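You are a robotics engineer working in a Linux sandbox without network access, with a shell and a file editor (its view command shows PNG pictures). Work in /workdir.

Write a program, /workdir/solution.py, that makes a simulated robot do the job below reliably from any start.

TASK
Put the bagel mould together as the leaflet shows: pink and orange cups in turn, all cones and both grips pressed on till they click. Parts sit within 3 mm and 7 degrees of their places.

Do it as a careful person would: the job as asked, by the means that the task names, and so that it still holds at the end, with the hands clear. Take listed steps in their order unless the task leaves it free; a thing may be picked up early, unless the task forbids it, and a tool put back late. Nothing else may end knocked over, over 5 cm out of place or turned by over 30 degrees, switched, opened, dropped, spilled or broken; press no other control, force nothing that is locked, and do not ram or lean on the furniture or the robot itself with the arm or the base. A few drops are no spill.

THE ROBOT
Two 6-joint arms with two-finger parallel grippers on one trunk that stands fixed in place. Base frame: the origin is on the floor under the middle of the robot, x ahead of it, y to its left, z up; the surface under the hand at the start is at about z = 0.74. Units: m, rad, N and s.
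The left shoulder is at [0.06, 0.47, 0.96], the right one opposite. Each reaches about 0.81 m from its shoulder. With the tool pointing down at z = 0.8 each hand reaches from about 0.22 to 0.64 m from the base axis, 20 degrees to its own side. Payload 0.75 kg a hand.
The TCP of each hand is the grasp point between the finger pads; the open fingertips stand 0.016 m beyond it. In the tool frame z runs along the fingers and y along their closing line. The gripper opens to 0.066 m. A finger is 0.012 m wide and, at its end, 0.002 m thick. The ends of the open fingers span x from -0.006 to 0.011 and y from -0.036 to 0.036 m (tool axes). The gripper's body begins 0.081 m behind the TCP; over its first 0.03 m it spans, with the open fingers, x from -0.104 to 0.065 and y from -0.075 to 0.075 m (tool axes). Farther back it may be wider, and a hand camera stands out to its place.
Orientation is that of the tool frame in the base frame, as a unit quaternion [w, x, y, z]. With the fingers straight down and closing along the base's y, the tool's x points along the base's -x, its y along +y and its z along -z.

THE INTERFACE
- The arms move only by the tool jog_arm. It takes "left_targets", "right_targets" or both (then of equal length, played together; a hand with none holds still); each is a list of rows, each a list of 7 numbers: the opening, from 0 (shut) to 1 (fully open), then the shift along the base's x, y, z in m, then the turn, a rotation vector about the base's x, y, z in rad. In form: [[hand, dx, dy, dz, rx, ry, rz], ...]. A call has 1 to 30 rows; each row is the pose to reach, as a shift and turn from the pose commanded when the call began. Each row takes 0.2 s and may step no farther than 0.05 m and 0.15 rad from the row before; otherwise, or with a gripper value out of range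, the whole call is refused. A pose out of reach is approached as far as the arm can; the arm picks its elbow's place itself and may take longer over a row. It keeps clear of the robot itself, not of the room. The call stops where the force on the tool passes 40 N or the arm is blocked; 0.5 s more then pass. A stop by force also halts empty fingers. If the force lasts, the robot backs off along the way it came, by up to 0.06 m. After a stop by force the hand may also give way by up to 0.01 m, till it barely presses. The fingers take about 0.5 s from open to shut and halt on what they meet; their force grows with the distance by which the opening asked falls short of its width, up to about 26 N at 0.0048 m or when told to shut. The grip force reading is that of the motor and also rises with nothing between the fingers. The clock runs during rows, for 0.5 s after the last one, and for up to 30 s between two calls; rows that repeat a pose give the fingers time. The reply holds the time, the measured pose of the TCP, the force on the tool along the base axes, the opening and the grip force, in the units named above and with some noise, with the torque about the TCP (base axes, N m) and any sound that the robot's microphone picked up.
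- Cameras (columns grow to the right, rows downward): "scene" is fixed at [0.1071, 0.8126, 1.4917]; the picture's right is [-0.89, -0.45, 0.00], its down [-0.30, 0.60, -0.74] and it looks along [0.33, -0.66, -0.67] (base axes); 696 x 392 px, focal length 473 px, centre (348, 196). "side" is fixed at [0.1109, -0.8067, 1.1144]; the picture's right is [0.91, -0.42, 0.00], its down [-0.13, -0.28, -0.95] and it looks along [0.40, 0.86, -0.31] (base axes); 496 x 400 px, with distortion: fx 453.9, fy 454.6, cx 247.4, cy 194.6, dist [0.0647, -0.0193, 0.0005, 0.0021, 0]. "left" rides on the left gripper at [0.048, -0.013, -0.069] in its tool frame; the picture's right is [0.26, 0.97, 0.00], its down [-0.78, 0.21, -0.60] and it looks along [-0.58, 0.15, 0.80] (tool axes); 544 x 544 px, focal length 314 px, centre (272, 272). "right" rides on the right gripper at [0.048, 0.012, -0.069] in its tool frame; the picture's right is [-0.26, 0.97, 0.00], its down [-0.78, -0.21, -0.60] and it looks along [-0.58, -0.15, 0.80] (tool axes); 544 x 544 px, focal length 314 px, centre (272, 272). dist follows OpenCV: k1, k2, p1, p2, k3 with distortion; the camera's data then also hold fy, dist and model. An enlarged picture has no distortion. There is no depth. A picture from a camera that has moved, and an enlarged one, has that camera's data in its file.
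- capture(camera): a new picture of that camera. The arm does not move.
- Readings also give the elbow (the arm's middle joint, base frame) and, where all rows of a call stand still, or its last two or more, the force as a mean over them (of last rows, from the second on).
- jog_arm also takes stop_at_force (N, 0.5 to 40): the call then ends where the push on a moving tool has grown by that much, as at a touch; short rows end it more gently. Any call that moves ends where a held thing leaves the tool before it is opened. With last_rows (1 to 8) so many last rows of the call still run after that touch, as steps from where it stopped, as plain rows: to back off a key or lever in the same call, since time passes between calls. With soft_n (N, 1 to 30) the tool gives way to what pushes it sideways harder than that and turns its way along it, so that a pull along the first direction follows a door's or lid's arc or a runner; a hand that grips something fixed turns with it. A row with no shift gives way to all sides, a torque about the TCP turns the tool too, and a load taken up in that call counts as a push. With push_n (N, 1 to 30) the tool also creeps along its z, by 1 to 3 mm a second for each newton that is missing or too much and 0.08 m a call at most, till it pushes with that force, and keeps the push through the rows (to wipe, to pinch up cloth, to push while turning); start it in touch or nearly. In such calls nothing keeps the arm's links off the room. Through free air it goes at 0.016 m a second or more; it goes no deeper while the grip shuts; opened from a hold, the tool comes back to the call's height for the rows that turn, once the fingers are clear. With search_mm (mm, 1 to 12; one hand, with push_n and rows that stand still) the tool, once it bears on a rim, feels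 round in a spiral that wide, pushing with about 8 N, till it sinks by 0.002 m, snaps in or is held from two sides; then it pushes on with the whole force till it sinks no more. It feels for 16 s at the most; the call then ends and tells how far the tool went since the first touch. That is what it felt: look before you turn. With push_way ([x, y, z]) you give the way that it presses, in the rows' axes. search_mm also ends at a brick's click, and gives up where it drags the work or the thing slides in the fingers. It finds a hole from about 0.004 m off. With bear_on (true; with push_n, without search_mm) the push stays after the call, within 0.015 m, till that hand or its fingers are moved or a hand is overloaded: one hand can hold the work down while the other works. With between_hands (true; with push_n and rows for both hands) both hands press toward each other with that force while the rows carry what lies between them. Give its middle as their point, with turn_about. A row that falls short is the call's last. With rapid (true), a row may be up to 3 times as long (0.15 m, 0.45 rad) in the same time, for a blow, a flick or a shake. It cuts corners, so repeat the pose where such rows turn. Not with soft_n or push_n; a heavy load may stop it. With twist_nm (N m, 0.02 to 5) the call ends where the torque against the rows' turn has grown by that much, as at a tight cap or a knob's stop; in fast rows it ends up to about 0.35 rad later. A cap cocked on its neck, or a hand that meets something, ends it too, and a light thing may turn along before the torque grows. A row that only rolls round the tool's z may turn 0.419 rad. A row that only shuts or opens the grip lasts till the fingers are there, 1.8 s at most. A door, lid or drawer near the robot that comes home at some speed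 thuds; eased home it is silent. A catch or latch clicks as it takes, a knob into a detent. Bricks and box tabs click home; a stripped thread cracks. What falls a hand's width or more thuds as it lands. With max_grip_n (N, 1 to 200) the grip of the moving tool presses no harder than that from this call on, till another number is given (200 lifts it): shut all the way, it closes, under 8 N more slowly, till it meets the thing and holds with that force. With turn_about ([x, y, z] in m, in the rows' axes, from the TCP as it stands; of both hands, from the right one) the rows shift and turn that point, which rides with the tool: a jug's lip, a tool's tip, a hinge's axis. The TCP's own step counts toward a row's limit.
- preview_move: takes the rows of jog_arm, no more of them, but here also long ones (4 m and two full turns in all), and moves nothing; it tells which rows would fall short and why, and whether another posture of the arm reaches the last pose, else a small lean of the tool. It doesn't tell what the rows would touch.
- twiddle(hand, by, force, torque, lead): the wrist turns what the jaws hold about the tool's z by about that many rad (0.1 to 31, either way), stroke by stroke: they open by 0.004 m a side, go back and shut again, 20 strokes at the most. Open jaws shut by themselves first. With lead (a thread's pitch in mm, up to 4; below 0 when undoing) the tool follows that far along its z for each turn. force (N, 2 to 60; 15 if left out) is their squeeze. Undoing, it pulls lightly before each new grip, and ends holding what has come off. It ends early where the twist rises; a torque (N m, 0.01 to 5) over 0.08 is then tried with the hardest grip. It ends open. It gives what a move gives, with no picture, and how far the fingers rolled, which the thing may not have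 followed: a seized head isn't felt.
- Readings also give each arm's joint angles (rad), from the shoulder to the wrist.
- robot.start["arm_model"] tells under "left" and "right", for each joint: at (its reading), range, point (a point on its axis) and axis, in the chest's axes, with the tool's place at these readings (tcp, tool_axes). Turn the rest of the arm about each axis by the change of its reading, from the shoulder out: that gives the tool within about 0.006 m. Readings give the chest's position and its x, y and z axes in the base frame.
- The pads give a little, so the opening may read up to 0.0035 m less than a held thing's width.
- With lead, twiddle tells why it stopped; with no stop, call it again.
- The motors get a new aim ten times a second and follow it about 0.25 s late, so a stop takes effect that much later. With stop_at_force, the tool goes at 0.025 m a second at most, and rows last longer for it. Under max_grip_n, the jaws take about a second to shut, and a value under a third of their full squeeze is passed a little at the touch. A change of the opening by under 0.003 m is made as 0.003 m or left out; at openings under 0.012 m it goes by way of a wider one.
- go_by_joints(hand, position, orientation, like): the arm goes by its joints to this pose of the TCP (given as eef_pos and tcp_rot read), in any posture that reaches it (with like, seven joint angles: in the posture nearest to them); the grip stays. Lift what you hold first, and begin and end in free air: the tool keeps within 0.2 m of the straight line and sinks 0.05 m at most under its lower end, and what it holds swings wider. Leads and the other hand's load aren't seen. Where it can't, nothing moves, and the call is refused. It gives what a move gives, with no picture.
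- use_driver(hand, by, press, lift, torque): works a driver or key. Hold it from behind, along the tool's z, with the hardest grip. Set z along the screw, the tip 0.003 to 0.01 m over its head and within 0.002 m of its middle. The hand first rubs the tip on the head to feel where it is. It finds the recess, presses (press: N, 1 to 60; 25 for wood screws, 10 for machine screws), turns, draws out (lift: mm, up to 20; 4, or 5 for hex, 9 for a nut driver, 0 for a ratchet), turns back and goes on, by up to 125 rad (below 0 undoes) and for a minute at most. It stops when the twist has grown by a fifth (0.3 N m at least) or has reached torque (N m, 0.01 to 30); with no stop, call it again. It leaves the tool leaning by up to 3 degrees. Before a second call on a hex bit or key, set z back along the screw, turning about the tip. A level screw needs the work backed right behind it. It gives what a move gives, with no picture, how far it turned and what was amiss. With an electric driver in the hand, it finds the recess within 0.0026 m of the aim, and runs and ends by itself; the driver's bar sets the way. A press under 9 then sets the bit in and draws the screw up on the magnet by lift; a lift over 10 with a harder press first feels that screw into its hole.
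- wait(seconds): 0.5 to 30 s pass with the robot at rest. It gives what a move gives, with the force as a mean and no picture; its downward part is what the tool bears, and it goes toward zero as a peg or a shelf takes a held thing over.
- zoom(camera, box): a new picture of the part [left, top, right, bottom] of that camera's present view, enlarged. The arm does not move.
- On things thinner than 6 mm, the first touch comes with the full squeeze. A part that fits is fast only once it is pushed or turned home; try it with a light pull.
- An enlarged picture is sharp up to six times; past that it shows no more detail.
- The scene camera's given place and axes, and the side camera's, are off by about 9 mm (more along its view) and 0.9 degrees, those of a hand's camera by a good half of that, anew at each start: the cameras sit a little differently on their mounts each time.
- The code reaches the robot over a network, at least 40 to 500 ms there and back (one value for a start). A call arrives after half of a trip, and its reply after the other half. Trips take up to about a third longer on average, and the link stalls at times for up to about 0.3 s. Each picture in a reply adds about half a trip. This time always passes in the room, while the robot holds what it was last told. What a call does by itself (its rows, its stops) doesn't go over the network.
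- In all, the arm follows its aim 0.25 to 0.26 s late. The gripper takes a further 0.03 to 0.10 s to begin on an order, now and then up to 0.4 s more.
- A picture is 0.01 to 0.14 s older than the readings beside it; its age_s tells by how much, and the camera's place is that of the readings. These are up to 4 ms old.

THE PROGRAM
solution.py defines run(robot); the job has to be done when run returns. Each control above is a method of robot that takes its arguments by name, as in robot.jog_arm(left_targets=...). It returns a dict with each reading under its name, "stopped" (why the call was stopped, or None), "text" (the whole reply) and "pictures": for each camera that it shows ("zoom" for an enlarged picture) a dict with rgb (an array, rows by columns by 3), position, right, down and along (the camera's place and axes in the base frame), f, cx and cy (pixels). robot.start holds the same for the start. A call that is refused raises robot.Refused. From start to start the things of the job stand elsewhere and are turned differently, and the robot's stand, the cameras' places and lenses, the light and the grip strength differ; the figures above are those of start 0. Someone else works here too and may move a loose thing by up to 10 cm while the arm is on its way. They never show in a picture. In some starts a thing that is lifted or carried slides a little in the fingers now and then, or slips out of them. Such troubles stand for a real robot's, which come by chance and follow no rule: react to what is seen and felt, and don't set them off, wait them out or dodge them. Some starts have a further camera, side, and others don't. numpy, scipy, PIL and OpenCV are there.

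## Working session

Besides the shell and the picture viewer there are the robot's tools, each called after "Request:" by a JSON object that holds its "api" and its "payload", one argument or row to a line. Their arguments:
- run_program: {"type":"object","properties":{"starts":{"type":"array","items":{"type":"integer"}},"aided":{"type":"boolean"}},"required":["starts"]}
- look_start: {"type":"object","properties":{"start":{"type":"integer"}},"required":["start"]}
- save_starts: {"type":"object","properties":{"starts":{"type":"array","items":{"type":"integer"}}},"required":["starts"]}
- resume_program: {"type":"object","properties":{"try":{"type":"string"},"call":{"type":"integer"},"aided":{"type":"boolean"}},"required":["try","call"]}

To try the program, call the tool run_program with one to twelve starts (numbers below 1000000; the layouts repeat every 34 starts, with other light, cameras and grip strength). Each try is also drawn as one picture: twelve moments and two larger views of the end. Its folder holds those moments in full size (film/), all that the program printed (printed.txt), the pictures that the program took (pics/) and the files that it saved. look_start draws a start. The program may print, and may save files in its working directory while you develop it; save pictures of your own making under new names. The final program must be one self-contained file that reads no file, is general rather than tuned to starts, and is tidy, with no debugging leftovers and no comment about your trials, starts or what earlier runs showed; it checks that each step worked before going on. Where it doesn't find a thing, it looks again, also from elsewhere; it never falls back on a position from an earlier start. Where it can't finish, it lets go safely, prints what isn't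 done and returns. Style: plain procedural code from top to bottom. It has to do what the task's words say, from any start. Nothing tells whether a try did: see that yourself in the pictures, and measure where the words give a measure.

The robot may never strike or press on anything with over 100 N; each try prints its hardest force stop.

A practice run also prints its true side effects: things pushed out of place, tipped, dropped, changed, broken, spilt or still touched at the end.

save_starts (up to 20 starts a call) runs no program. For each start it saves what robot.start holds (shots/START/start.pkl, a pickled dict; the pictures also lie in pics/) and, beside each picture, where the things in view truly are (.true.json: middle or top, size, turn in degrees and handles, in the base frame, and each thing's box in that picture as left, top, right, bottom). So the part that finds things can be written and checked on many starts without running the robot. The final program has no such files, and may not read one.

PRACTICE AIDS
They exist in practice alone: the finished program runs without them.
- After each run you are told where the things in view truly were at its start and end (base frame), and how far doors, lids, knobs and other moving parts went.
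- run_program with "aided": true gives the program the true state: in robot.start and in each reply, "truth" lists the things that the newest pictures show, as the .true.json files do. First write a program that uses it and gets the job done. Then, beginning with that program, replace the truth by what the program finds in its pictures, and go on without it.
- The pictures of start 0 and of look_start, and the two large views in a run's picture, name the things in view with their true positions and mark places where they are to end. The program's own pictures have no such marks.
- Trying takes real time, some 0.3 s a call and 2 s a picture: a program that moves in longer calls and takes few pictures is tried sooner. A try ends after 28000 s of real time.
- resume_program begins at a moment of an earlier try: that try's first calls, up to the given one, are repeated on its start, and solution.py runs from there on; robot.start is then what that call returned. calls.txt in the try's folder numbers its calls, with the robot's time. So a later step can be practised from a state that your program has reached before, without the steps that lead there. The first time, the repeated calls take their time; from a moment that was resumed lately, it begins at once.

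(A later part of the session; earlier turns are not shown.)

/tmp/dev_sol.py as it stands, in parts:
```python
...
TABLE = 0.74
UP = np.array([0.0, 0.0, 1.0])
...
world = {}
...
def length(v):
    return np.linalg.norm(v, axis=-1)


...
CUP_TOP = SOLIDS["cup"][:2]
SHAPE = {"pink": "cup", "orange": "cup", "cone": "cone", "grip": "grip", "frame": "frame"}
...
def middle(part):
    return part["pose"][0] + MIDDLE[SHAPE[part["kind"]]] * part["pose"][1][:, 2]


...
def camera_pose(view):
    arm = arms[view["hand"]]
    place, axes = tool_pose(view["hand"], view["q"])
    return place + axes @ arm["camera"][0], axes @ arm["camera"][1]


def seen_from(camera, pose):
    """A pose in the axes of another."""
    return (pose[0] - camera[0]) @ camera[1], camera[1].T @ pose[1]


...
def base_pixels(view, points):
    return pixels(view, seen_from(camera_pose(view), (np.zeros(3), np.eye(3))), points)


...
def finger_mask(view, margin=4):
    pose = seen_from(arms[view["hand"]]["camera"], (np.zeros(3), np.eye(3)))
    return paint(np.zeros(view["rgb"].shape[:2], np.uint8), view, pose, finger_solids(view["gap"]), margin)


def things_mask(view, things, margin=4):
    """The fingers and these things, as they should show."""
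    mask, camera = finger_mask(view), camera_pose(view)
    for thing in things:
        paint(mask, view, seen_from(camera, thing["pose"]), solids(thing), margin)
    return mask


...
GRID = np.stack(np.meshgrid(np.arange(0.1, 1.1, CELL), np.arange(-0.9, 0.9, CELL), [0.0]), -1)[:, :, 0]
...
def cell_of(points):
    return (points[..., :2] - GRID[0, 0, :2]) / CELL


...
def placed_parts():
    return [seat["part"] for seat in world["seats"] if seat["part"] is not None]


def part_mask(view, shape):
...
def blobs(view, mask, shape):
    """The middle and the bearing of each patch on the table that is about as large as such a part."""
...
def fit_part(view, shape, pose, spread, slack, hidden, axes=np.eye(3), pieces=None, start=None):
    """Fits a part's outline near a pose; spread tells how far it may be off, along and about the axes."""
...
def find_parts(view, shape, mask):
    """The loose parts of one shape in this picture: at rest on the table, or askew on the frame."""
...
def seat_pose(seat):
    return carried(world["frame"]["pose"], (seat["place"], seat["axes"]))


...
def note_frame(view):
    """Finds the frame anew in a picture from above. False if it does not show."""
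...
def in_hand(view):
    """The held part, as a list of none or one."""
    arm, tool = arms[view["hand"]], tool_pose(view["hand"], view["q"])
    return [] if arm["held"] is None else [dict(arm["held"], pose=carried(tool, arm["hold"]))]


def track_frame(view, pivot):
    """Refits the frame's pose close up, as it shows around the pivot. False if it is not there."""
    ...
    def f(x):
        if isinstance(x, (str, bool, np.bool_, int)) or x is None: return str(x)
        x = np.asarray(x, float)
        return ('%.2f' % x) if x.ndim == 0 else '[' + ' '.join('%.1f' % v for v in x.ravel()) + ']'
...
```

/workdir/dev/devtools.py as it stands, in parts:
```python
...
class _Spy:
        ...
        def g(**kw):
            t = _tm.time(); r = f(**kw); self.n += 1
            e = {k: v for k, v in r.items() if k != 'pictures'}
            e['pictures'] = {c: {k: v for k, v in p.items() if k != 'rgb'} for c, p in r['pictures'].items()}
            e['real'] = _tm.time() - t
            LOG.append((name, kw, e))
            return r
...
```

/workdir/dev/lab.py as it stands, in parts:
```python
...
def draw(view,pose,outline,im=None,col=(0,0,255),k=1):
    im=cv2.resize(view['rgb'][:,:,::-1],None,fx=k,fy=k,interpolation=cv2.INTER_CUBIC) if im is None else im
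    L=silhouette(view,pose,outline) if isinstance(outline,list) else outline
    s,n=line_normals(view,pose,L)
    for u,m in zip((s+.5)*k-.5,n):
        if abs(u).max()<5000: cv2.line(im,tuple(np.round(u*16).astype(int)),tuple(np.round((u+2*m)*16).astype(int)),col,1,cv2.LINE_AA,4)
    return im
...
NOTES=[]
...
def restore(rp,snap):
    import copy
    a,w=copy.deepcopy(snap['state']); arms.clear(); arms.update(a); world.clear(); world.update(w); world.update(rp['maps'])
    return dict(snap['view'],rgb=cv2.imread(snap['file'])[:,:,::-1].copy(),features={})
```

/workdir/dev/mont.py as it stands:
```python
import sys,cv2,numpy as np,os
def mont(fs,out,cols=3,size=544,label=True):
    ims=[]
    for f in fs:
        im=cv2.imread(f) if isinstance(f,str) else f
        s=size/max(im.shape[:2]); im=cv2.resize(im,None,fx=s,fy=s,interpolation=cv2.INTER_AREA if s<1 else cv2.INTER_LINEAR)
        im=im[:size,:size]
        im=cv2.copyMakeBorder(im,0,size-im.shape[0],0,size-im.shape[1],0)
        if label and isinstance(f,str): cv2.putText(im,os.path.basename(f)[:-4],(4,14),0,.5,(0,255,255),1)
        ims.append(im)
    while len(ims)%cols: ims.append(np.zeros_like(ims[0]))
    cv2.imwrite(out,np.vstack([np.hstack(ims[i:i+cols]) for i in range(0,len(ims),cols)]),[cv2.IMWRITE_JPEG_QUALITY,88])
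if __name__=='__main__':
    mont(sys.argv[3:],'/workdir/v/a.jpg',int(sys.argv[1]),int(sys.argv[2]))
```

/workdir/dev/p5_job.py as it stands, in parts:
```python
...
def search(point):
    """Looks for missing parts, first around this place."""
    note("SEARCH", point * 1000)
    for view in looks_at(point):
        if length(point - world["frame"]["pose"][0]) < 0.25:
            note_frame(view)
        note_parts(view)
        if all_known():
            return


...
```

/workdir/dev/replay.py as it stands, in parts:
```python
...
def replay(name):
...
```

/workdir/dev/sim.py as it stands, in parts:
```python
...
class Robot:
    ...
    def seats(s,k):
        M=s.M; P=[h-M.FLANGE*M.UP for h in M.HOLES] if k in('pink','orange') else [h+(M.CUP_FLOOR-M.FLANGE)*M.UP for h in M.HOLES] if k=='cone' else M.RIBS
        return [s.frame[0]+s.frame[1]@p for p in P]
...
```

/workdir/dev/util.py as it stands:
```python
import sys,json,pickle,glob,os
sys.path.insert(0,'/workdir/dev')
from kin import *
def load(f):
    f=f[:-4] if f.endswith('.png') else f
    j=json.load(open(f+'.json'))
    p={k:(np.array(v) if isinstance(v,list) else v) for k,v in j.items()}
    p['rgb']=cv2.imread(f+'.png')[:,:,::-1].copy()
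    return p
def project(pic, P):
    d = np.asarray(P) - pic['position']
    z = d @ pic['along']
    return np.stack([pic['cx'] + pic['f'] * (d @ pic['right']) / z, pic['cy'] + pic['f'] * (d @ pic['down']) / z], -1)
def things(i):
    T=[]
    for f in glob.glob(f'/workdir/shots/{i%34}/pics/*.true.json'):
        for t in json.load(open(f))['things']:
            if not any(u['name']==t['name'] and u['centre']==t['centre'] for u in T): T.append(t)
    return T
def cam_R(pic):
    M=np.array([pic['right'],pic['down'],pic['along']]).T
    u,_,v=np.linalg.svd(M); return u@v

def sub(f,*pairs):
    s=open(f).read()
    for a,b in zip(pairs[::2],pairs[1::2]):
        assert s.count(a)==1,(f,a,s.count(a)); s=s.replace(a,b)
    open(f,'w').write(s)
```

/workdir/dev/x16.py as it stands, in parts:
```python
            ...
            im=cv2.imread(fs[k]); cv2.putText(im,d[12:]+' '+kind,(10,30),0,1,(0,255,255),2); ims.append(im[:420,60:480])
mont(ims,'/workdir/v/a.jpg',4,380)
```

```bash
cd /workdir; grep -E "PLAN|LOST|NO WAY|SEARCH|INSPECT|EMPTY|NOT SEEN|CHANGED|FAILED|ANYHOW|DRAG|calibration" runs/019_start116/notes.txt | cut -c1-120 | tail -22; cd dev; (OMP_NUM_THREADS=1 python3 replay.py 019_start112 & OMP_NUM_THREADS=1 python3 replay.py 019_start116; wait)
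```

```text
346/662s PLAN cone left [420.6 159.5] (0.0135, 0.5, 0.0) 1.71 stand [420.0 160.0]
363/688s PLAN cone left [419.7 160.8] (0.0135, 0.6, 0.0) 2.51 stand [420.0 160.0]
382/718s PLAN cone left [420.0 160.0] (0.0135, 0.25, 0.0) 0.10 mount [629.2 263.6]
413/762s PLAN cone left [360.2 110.1] (0.0135, 0.7, -0.22) 4.04 stand [420.0 120.0]
433/794s PLAN cone left [420.0 120.0] (0.0135, 0.25, 0.0) 0.08 mount [531.1 105.5]
461/834s PLAN cone right [666.6 -182.9] (0.0135, 0.72, -0.22) 5.97 lay [480.0 -280.0]
482/876s PLAN cone right [479.3 -281.2] (0.0135, 0.7, 0.0) 1.14 stand [340.0 20.0]
501/911s PLAN cone left [340.0 20.0] (0.0135, 0.25, 0.0) 0.11 mount [538.0 188.3]
534/962s NO WAY cone 0
534/962s SEARCH [578.5 185.6 754.8]
564/1050s NO WAY cone 0
564/1050s SEARCH [577.8 184.6 756.0]
596/1146s NO WAY cone 0
596/1146s SEARCH [579.0 184.7 756.0]
628/1242s NO WAY cone 0
628/1242s SEARCH [579.1 184.9 756.0]
660/1337s PLAN grip right [405.1 -61.4] (0.02, 0.0, 0.0) 1.75 stand [360.0 -40.0]
676/1364s PLAN grip right [401.5 -78.9] (0.02, 0.0, 0.0) 1.63 stand [360.0 -40.0]
692/1386s PLAN grip left [361.1 -37.6] (0.02, 0.62, 0.0) 1.55 mount [564.9 37.7]
725/1442s PLAN grip right [434.0 -193.1] (0.02, 0.25, 0.0) 1.37 stand [380.0 0.0]
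744/1479s PLAN grip left [380.8 1.9] (0.02, 0.0, 0.0) 1.25 mount [594.5 333.8]
794/1556s INSPECT
The mould is complete.
Not done: these seats are empty: cone.
```

```bash
cd /workdir; awk -F'/' '$1>=227 && $1<=249' runs/019_start112/notes.txt | cut -c1-170; cd dev; cat > y2.py <<'E'
exec(open('/workdir/dev/lab.py').read())
name=sys.argv[1]; L=pickle.load(open(f'/workdir/runs/{name}/log.pkl','rb'))
for i in range(int(sys.argv[2]),int(sys.argv[3])):
    n,kw,r=L[i]; T=r.get('truth') or []
    if isinstance(T,dict): T=T.get('things',[])
    s=' '.join('%s%s'%(t['name'][:6],np.round(np.array(t['centre'])*1000)) for t in T if 'cup' in t['name'] and length(np.array(t['centre'][:2])-[float(sys.argv[4]),float(sys.argv[5])])<.02)
    h=sys.argv[6]; print(i+1,n,r.get(h+'_eef_pos'),r.get(h+'_force'),r.get(h+'_finger_gap'),s)
E
python3 y2.py 019_start112 236 250 .62 -.133 right
```

```text
227/362s frame [-0.0 0.1 -1.0 0.7 0.8 -0.1] 0.76 179.94
227/362s sits cup [-0.4 0.2 0.7 -9.4 5.2 -1.7] 0.99 1.00
227/362s PLAN orange right [386.0 21.8] (0.058, 0.45, 0.0) 0.29 mount [617.9 -135.0]
231/374s seen [0.1 -1.6 0.3] 0.89
232/375s settle [-0.4 0.2 -0.1 -1.5 3.4 -1.2]
233/376s down [0.7 1.2 -0.3 5.5 -3.4 -1.3] [-2.6 -5.7 1.8]
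235/378s gap 50.00
238/383s hold [-2.7 0.5 -0.4 -0.2 -8.0 -4.6] 0.94 0.78
238/383s frame [-0.4 -1.4 -1.1 2.4 3.8 0.1] 0.79 113.74
240/385s hold [0.0 0.0 -0.1 -0.7 -5.4 -4.0] 0.92 0.78
240/385s frame [-0.0 -0.3 -1.4 2.0 5.6 -0.8] 0.77 106.92
240/385s AIM orange right 622.06 -134.84 755.92 617.55 -136.72 740.77 0.86 -6.13 5.10 0.14 1.72
240/385s settle [1.0 -2.1 -3.0 5.4 -5.4 -8.0]
241/386s settle [-0.5 0.1 -1.1 2.5 -8.2 -0.9]
242/387s in [-0.0 -0.5 -6.4 3.2 -12.1 -0.4] [-6.4 -3.4 2.7] False
243/388s in [1.2 -1.5 -3.1 4.6 -17.1 -1.2] [-4.3 -0.6 3.9] False
244/389s on [-0.8 -2.4 -1.4 -1.7 1.4 -8.5] [3.0 3.6 -0.4] False
249/394s frame [2.6 0.4 -0.9 1.6 5.9 9.9] 0.71 140.75
249/394s sits cup [1.1 1.9 -2.4 -26.9 27.2 1.2] 0.56 1.00
249/394s PLAN orange left [647.6 185.2] (0.058, 0.72, 0.0) 1.07 mount [524.4 -67.1]
237 jog_arm [0.6058, -0.1303, 0.8176] [-1.4, -0.4, 0.7] 0.0466 orange[ 613. -128.  797.]
238 capture None None None orange[ 613. -128.  797.]
239 jog_arm [0.6125, -0.1283, 0.7928] [-5.0, -4.1, 1.2] 0.0466 orange[ 620. -126.  772.]
240 capture None None None orange[ 620. -126.  771.]
241 jog_arm [0.6133, -0.1308, 0.7907] [-3.4, -1.5, 1.4] 0.0466 orange[ 621. -128.  770.]
242 jog_arm [0.6109, -0.131, 0.7836] [-6.4, -3.4, 2.7] 0.0466 orange[ 619. -129.  763.]
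243 jog_arm [0.6095, -0.1309, 0.7797] [-4.3, -0.6, 3.9] 0.0462 orange[ 619. -129.  759.]
244 jog_arm [0.6117, -0.1299, 0.7787] [3.0, 3.6, -0.4] 0.0462 orange[ 621. -128.  758.]
245 jog_arm [0.6118, -0.1297, 0.7786] [1.0, 0.7, 1.6] 0.0462 orange[ 621. -128.  758.]
246 jog_arm [0.6112, -0.1304, 0.7783] [-3.2, -1.8, 0.2] 0.0659 orange[ 621. -128.  759.]
247 jog_arm [0.6113, -0.1304, 0.7784] [-2.3, -1.3, 0.6] 0.0659 orange[ 622. -128.  760.]
248 jog_arm [0.6097, -0.1338, 0.8137] [-1.5, -1.0, -2.2] 0.0659 orange[ 622. -127.  761.]
249 capture None None None orange[ 622. -127.  761.]
250 jog_arm [0.5403, -0.3461, 0.9591] [6.5, 1.9, -0.6] 0.0659 orange[ 622. -127.  761.]
```

```bash
cd /workdir/dev; cat > y3.py <<'E'
exec(open('/workdir/dev/lab.py').read())
rp=replay('019_start116'); P=np.array([.301,.06,.748]); ims=[]
for sn in rp['snaps'][:16]+[s for s in rp['snaps'] if 534<s['call']<565]:
    if 'table' not in rp['maps'] : continue
    v=restore(rp,sn); u=base_pixels(v,P)
    if not (0<u[0]<544 and 0<u[1]<544) or finger_mask(v)[int(u[1]),int(u[0])]: continue
    if world['frame']['pose'] is None: continue
    m=part_mask(v,'cone'); B=[b for b in blobs(v,m,'cone') if length(b[0][:2]-P[:2])<.03]
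    t=world['table'].copy(); world['table'][:]=1; B2=[b for b in blobs(v,m,'cone') if length(b[0][:2]-P[:2])<.03]; F=[(np.round(middle(p)*1000),round(p['merit'],2)) for p in find_parts(v,'cone',m) if length(middle(p)[:2]-P[:2])<.03]; world['table'][:]=t
    print(sn['call'],sn['by'],np.round(u),len(B),len(B2),F)
    im=v['rgb'][:,:,::-1].copy(); c=cv2.findContours(t,cv2.RETR_EXTERNAL,cv2.CHAIN_APPROX_NONE)[0][0][:,0]
    for q in base_pixels(v,GRID[c[:,1],c[:,0]]+TABLE*UP):
        if abs(q).max()<2000: cv2.circle(im,tuple(np.round(q).astype(int)),0,(0,0,255),1)
    a=cv2.getRectSubPix(im,(110,110),tuple(map(float,u))); b=cv2.getRectSubPix((m*255).astype(np.uint8),(110,110),tuple(map(float,u)))
    ims.append(cv2.resize(np.vstack([a,cv2.cvtColor(b,8)]),None,fx=2,fy=2))
print('table x0',GRID[0,np.flatnonzero(world['table'][int(cell_of(P)[1])])[0],0])
cv2.imwrite('/workdir/v/a.jpg',np.hstack(ims[:6]))
E
python3 y3.py
```

```text
25 ['frame_views', 'calibrate'] [311. 531.] 1 1 []
48 ['looks_at', 'search'] [238. 500.] 0 0 []
540 ['looks_at', 'search'] [282. 497.] 0 1 [(array([298.,  64., 750.]), np.float64(0.71))]
544 ['overviews', 'looks_at'] [ 43. 517.] 0 1 [(array([297.,  66., 750.]), np.float64(0.66))]
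549 ['overviews', 'looks_at'] [348. 218.] 0 1 [(array([297.,  64., 749.]), np.float64(0.52))]
552 ['overviews', 'looks_at'] [216. 406.] 0 1 [(array([297.,  64., 749.]), np.float64(0.52))]
561 ['overviews', 'looks_at'] [182. 129.] 0 0 []
564 ['overviews', 'looks_at'] [230. 437.] 0 0 []
table x0 0.29000000000000015
```

View /workdir/v/a.jpg

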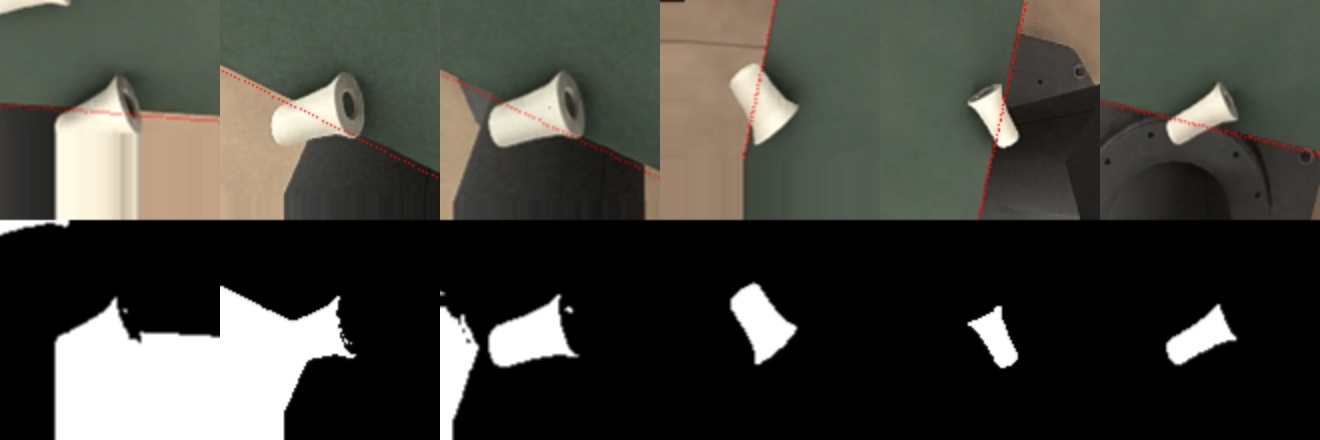

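```bash
cd /workdir/dev; cat > y4.py <<'E'
import glob,re,numpy as np,os
S=[]
for d in sorted(glob.glob('/workdir/runs/01[24569]_*')):
    if not os.path.exists(d+'/notes.txt'): continue
    kind=None; g=[]; sh=[]; insp=False; ins=[]
    for l in open(d+'/notes.txt'):
        w=l.split()
        if w[1]=='PLAN': kind=w[2]; insp=False
        if w[1] in('INSPECT',): insp=True
        if w[1]=='DRAG': kind=None
        if w[1]=='gap' and kind in('pink','orange'): g.append(float(w[2]))
        if w[1]=='sits' and w[2]=='cup':
            v=[float(x) for x in re.findall(r'-?\d+\.\d+',' '.join(w[3:]))]; (ins if insp else sh).append(v)
    print(os.path.basename(d),'gap %.0f-%.0f'%(min(g),max(g)),'close',' '.join('%.2f'%v[6]+('(z%.1f)'%v[2] if v[6]<.85 or v[2]>2 else '') for v in sh if v[6]<.93 or v[2]>2),'| insp',' '.join('%d'%(v[6]*100) for v in ins[-6:]))
E
python3 y4.py; ls /tmp/rp_* | wc -l
```

```text
012_start1 gap 48-50 close  | insp 98 99 98 99 97 99
012_start11 gap 49-55 close  | insp 97 99 98 97 98 99
012_start16 gap 49-50 close  | insp 97 93 98 95 96 97
012_start17 gap 48-51 close  | insp 98 97 97 96 95 94
012_start19 gap 48-52 close  | insp 91 93 97 91 94 92
012_start21 gap 47-51 close  | insp 97 99 99 98 98 98
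012_start22 gap 48-50 close  | insp 99 97 98 98 99 99
012_start4 gap 48-50 close  | insp 98 98 98 98 97 96
012_start5 gap 48-52 close  | insp 96 43 96 98 96 93
012_start58 gap 49-51 close  | insp 96 94 98 97 94 96
012_start8 gap 48-51 close  | insp 97 98 99 97 98 98
012_start9 gap 48-50 close  | insp 95 97 96 97 98 97
014_start23 gap 48-52 close  | insp 95 95 94 95 96
014_start26 gap 47-54 close  | insp 99 99 99 98 99 99
014_start29 gap 49-51 close  | insp 99 97 98 98 97 98
014_start37 gap 48-51 close  | insp 99 97 98 98 99 98
014_start39 gap 47-51 close  | insp 97 98 98 95 97 96
014_start40 gap 48-54 close  | insp 95 98 98 97 98 97
014_start43 gap 48-51 close  | insp 99 99 97 98 99 98
014_start45 gap 49-52 close  | insp 98 97 98 97 98 98
014_start46 gap 48-50 close  | insp 98 97 98 98 96 96
014_start50 gap 49-50 close  | insp 98 98 98 98 98 98
014_start52 gap 48-53 close  | insp 99 99 99 98 98 99
014_start61 gap 47-52 close  | insp 97 96 99 98 98 97
015_start12 gap 49-51 close  | insp 98 97 98 98 98 98
015_start16 gap 6-52 close  | insp 97 96 97 96 95 95
015_start18 gap 48-53 close  | insp 98 97 98 99 99 97
015_start26 gap 47-54 close  | insp 98 98 97 96 98 98
015_start5 gap 6-54 close  | insp 98 97 97 96 94 95
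015_start6 gap 47-51 close  | insp 94 96 94 89 95 95
016_start64 gap 48-53 close  | insp 74 71 65 74 56 65
016_start67 gap 49-50 close  | insp 97 97 98 98 99 97
016_start70 gap 49-51 close  | insp 97 97 99 98 99 98
016_start75 gap 49-50 close  | insp 99 95 99 99 98 99
016_start78 gap 47-54 close  | insp 98 99 99 98 99 99
016_start81 gap 48-50 close  | insp 97 97 97 94 94 95
016_start84 gap 49-51 close  | insp 94 97 97 98 98 98
016_start87 gap 48-51 close  | insp 98 97 99 98 97 98
016_start90 gap 49-52 close  | insp 98 98 99 98 98 96
016_start93 gap 48-54 close  | insp 99 99 99 99 99 99
019_start112 gap 49-52 close 0.56(z-2.4) | insp 90 99 94 97 57 97
019_start116 gap 48-50 close  | insp 99 99 99 98 98 98
31
```

```bash
cd /workdir/dev; cat > y5.py <<'E'
exec(open('/workdir/dev/lab.py').read())
def multi(view,seat):
    pose=seat_pose(seat); others=[p for p in placed_parts() if p is not seat['part']]; hidden=things_mask(view,others+in_hand(view),3)
    starts=[np.zeros(6)]+[np.r_[0,0,.0035,.11*np.cos(a),.11*np.sin(a),0] for a in np.radians([0,90,180,270])]+[np.r_[0,0,.004,0,0,0]]
    return [fit_part(view,'cup',pose,[.003,.003,.003,.08,.08,.06],.004,hidden,pieces=CUP_TOP,start=s) for s in starts]
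ims=[]
for name,calls in (('019_start112',(249,274,388,752)),('016_start64',(594,605))):
    rp=replay(name)
    for sn in rp['snaps']:
        if sn['call'] not in calls: continue
        v=restore(rp,sn); seats=[s for s in world['seats'] if SHAPE[s['kind']]=='cup' and s['part'] is not None]
        if sn['by'][1]=='inspect' or sn['by'][0]=='overviews': print('note_frame',note_frame(v))
        if name=='019_start112': seats=[s for s in seats if length(seat_pose(s)[0][:2]-[.62,-.135])<.02]
        else: seats=seats[:3]
        for tr in (0,1):
            if tr: NOTES.clear(); track_frame(v,world['frame']['pose'][0] if name!='019_start112' else seat_pose(seats[0])[0]); print('  track',np.round(NOTES[-1][1],1),round(NOTES[-1][2],2))
            for s in seats:
                F=multi(v,s); b=max(F,key=lambda f:f['count'])
                print(name,sn['call'],sn['by'],tr,' '.join('%.2f'%f['share'] for f in F),'best',np.round(b['x']*1000,1),'first',np.round(F[0]['x']*1000))
        u=base_pixels(v,seat_pose(s)[0]+.02*UP); cam=camera_pose(v); im=draw(v,seen_from(cam,F[0]['pose']),CUP_TOP,k=2); im=draw(v,seen_from(cam,b['pose']),CUP_TOP,im,(0,255,0),k=2)
        ims.append(cv2.getRectSubPix(im,(440,440),tuple(map(float,u*2))))
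cv2.imwrite('/workdir/v/a.jpg',np.vstack([np.hstack(ims[:3]),np.hstack(ims[3:6])]))
E
python3 y5.py
```

```text
019_start112 249 ['mount', 'carry_out'] 0 0.60 0.50 0.60 0.60 0.63 0.56 best [ 4.1  2.1 -0.2 34.2 56.3  5.3] first [  4.   2.  -2. -46.  35.  -0.]
  track [ 2.6  0.4 -0.9  1.6  5.9  9.9] 0.71
019_start112 249 ['mount', 'carry_out'] 1 0.60 0.90 0.94 0.89 0.94 0.90 best [  3.3   0.6   5.7  66.  -42.6  -0.2] first [  1.   2.  -3. -43.  36.   1.]
019_start112 274 ['mount', 'carry_out'] 0 0.89 0.89 0.88 0.89 0.89 0.89 best [  1.8   0.2  -0.1  92.2 -45.9   3.2] first [  2.   0.  -0.  92. -46.   3.]
  track [ 0.3 -0.6 -0.6  6.3  0.9  2.3] 0.69
019_start112 274 ['mount', 'carry_out'] 1 0.87 0.87 0.87 0.88 0.88 0.88 best [  1.6   0.7   0.   90.4 -46.8  -0. ] first [  2.   1.   0.  90. -46.  -0.]
019_start112 388 ['thread', 'mount'] 0 0.94 0.92 0.92 0.95 0.91 0.96 best [ 3.3  0.8  5.4 41.8 15.6  0.5] first [  3.   1.   5.  43. -14.  -3.]
  track [-0.4  0.2 -1.1 -1.1  2.2  0.3] 0.77
019_start112 388 ['thread', 'mount'] 1 0.83 0.92 0.93 0.93 0.93 0.95 best [ 3.7  0.6  5.5 37.3 18.6  0.6] first [  1.   2.  -4. -34.  62.  -1.]
note_frame True
019_start112 752 ['looks_at', 'inspect'] 0 0.65 0.66 0.66 0.66 0.66 0.66 best [  2.7  -0.    2.8  -8.6 -89.3   0.2] first [  2.  -0.   2.  -5. -76.  -0.]
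  track [ 0.4 -1.2  0.7  0.7  1.6 -4.5] 0.82
019_start112 752 ['looks_at', 'inspect'] 1 0.67 0.67 0.67 0.67 0.67 0.67 best [  2.3   0.7   1.5  -6.1 -77.9  -0.3] first [  2.   1.   1.  -5. -77.  -0.]
Not done: these seats are empty: grip
note_frame True
016_start64 594 ['looks_at', 'inspect'] 0 0.69 0.69 0.69 0.69 0.69 0.69 best [ -0.5   0.1  -3.  -15.2  74.7   1.1] first [ -1.   0.  -3. -15.  75.   1.]
016_start64 594 ['looks_at', 'inspect'] 0 0.77 0.78 0.77 0.78 0.78 0.77 best [ -0.1   0.3  -3.2 -62.3  34.    0. ] first [ -0.   0.  -3. -63.  33.   1.]
016_start64 594 ['looks_at', 'inspect'] 0 0.69 0.67 0.73 0.71 0.68 0.68 best [ -0.1   1.4  -5.6  -0.1 -69.9  39.9] first [ -0.   1.  -6. -44. -20. -26.]
  track [-0.7  0.4  1.   2.7 -1.4 -1.8] 0.73
016_start64 594 ['looks_at', 'inspect'] 1 0.68 0.68 0.68 0.68 0.68 0.68 best [  0.   -0.1  -3.2 -12.   83.8   0.6] first [  0.  -0.  -3. -13.  83.   1.]
016_start64 594 ['looks_at', 'inspect'] 1 0.76 0.76 0.76 0.76 0.76 0.76 best [  0.3  -0.2  -3.7 -70.3  40.1   0.9] first [  0.  -0.  -4. -70.  40.   0.]
016_start64 594 ['looks_at', 'inspect'] 1 0.67 0.68 0.71 0.68 0.67 0.68 best [  0.6   0.8  -6.2  -1.5 -65.1  44.7] first [  1.   1.  -6. -39. -20. -38.]
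note_frame True
016_start64 605 ['overviews', 'looks_at'] 0 0.76 0.77 0.76 0.71 0.75 0.76 best [ -0.5   0.8  -1.6 -45.   -1.8  -0.6] first [ -0.   1.  -1. -53.  -2.  -0.]
016_start64 605 ['overviews', 'looks_at'] 0 0.73 0.74 0.73 0.73 0.75 0.75 best [ -0.7   0.9  -2.2 -92.1  -8.9  -1.2] first [ -1.   1.  -2. -93.  -8.  -0.]
016_start64 605 ['overviews', 'looks_at'] 0 0.77 0.77 0.77 0.77 0.77 0.77 best [ -0.3   1.3  -1.5 -47.  -59.8  -0.3] first [ -0.   1.  -1. -47. -60.  -1.]
  track [-0.1  0.1  2.6  2.8 -1.4  1.9] 0.7
016_start64 605 ['overviews', 'looks_at'] 1 0.72 0.69 0.69 0.66 0.69 0.69 best [ -0.5   0.8  -0.8 -28.  -18.5  -0.5] first [ -0.   1.  -1. -28. -19.  -1.]
016_start64 605 ['overviews', 'looks_at'] 1 0.68 0.68 0.66 0.69 0.69 0.68 best [  -0.3   -0.2   -3.  -108.2  -11.5   -0.4] first [  -0.   -0.   -3. -108.  -10.   -0.]
016_start64 605 ['overviews', 'looks_at'] 1 0.73 0.73 0.73 0.73 0.73 0.73 best [  0.6   0.9  -2.2 -55.  -66.9   0.4] first [  1.   1.  -2. -55. -67.  -0.]
```

View /workdir/v/a.jpg

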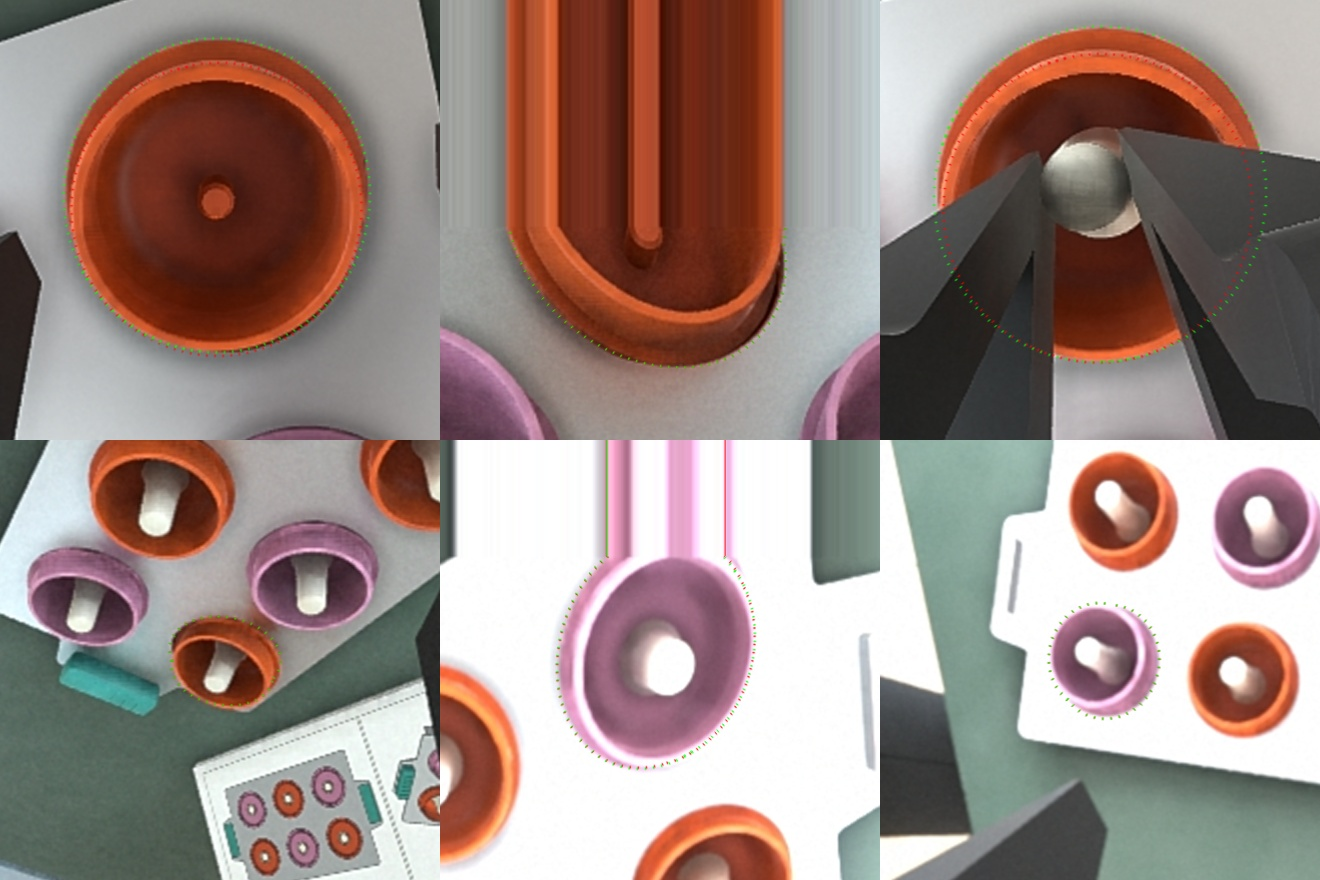

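```bash
cd /workdir/dev; ls /tmp/rp_* | tr '\n' ' '; python3 - <<'E'
import glob,re,numpy as np,os
for d in sorted(glob.glob('/workdir/runs/0*_*')):
    if not os.path.exists(d+'/notes.txt') or '016_start64' in d: continue
    for l in open(d+'/notes.txt'):
        w=l.split()
        if w[1]=='sits' and w[2]=='cup' or w[1]=='cup':
            v=[float(x) for x in re.findall(r'-?\d+\.\d+',' '.join(w[2:]))]
            if len(v)>=8 and v[6]>.6 and (v[2]>2.2 or np.hypot(v[3],v[4])>55): print(os.path.basename(d),l.strip())
E
```

```text
/tmp/rp_009_start12.pkl /tmp/rp_009_start18.pkl /tmp/rp_009_start27.pkl /tmp/rp_009_start3.pkl /tmp/rp_009_start30.pkl /tmp/rp_009_start6.pkl /tmp/rp_010_start12.pkl /tmp/rp_010_start18.pkl /tmp/rp_010_start27.pkl /tmp/rp_010_start30.pkl /tmp/rp_010_start6.pkl /tmp/rp_011_start0.pkl /tmp/rp_011_start10.pkl /tmp/rp_011_start13.pkl /tmp/rp_011_start15.pkl /tmp/rp_011_start2.pkl /tmp/rp_011_start20.pkl /tmp/rp_011_start24.pkl /tmp/rp_011_start28.pkl /tmp/rp_011_start31.pkl /tmp/rp_011_start32.pkl /tmp/rp_011_start33.pkl /tmp/rp_011_start7.pkl /tmp/rp_012_start11.pkl /tmp/rp_012_start19.pkl /tmp/rp_012_start4.pkl /tmp/rp_012_start5.pkl /tmp/rp_012_start58.pkl /tmp/rp_012_start8.pkl /tmp/rp_016_start64.pkl /tmp/rp_019_start112.pkl /tmp/rp_019_start116.pkl 011_start13 293/533s sits cup [1.3 -0.4 3.4 -68.6 -26.4 -0.9] 0.99 1.00
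011_start31 215/374s sits cup [1.5 -1.6 4.0 -110.8 -10.7 4.4] 0.97 1.00
011_start31 419/706s cup [1.6 -2.1 2.8 -0.2 -0.1 -0.0] 0.84 0.67
011_start31 421/708s cup [1.8 -2.3 3.5 -0.6 -0.1 -0.0] 0.77 0.65
011_start31 427/715s cup [1.7 -2.4 3.5 -0.5 -0.1 0.0] 0.79 0.64
011_start31 439/730s cup [1.9 -2.1 3.4 -0.8 0.0 0.0] 0.80 0.66
011_start31 455/752s cup [1.5 -1.6 2.4 -0.7 -0.0 0.0] 0.78 0.70
012_start22 253/440s cup [0.9 -1.3 3.1 0.3 0.3 -0.0] 0.77 0.63
014_start50 376/664s cup [-1.0 -0.2 2.4 0.0 -0.5 -0.0] 0.92 0.64
015_start18 1384/3218s sits cup [-1.0 -0.9 2.6 -52.9 26.7 -1.6] 0.97 1.00
019_start112 386/584s cup [4.1 1.2 2.7 -0.4 0.4 0.0] 0.73 0.57
019_start112 388/585s cup [3.6 0.8 4.8 -0.1 -0.2 -0.0] 0.86 0.57
019_start112 392/589s cup [3.8 0.7 4.6 -0.0 -0.3 0.0] 0.85 0.56
019_start112 407/605s cup [3.9 1.0 3.2 0.1 -0.0 0.0] 0.76 0.51
019_start112 409/606s cup [3.6 0.8 4.9 -0.2 -0.3 -0.0] 0.91 0.53
```

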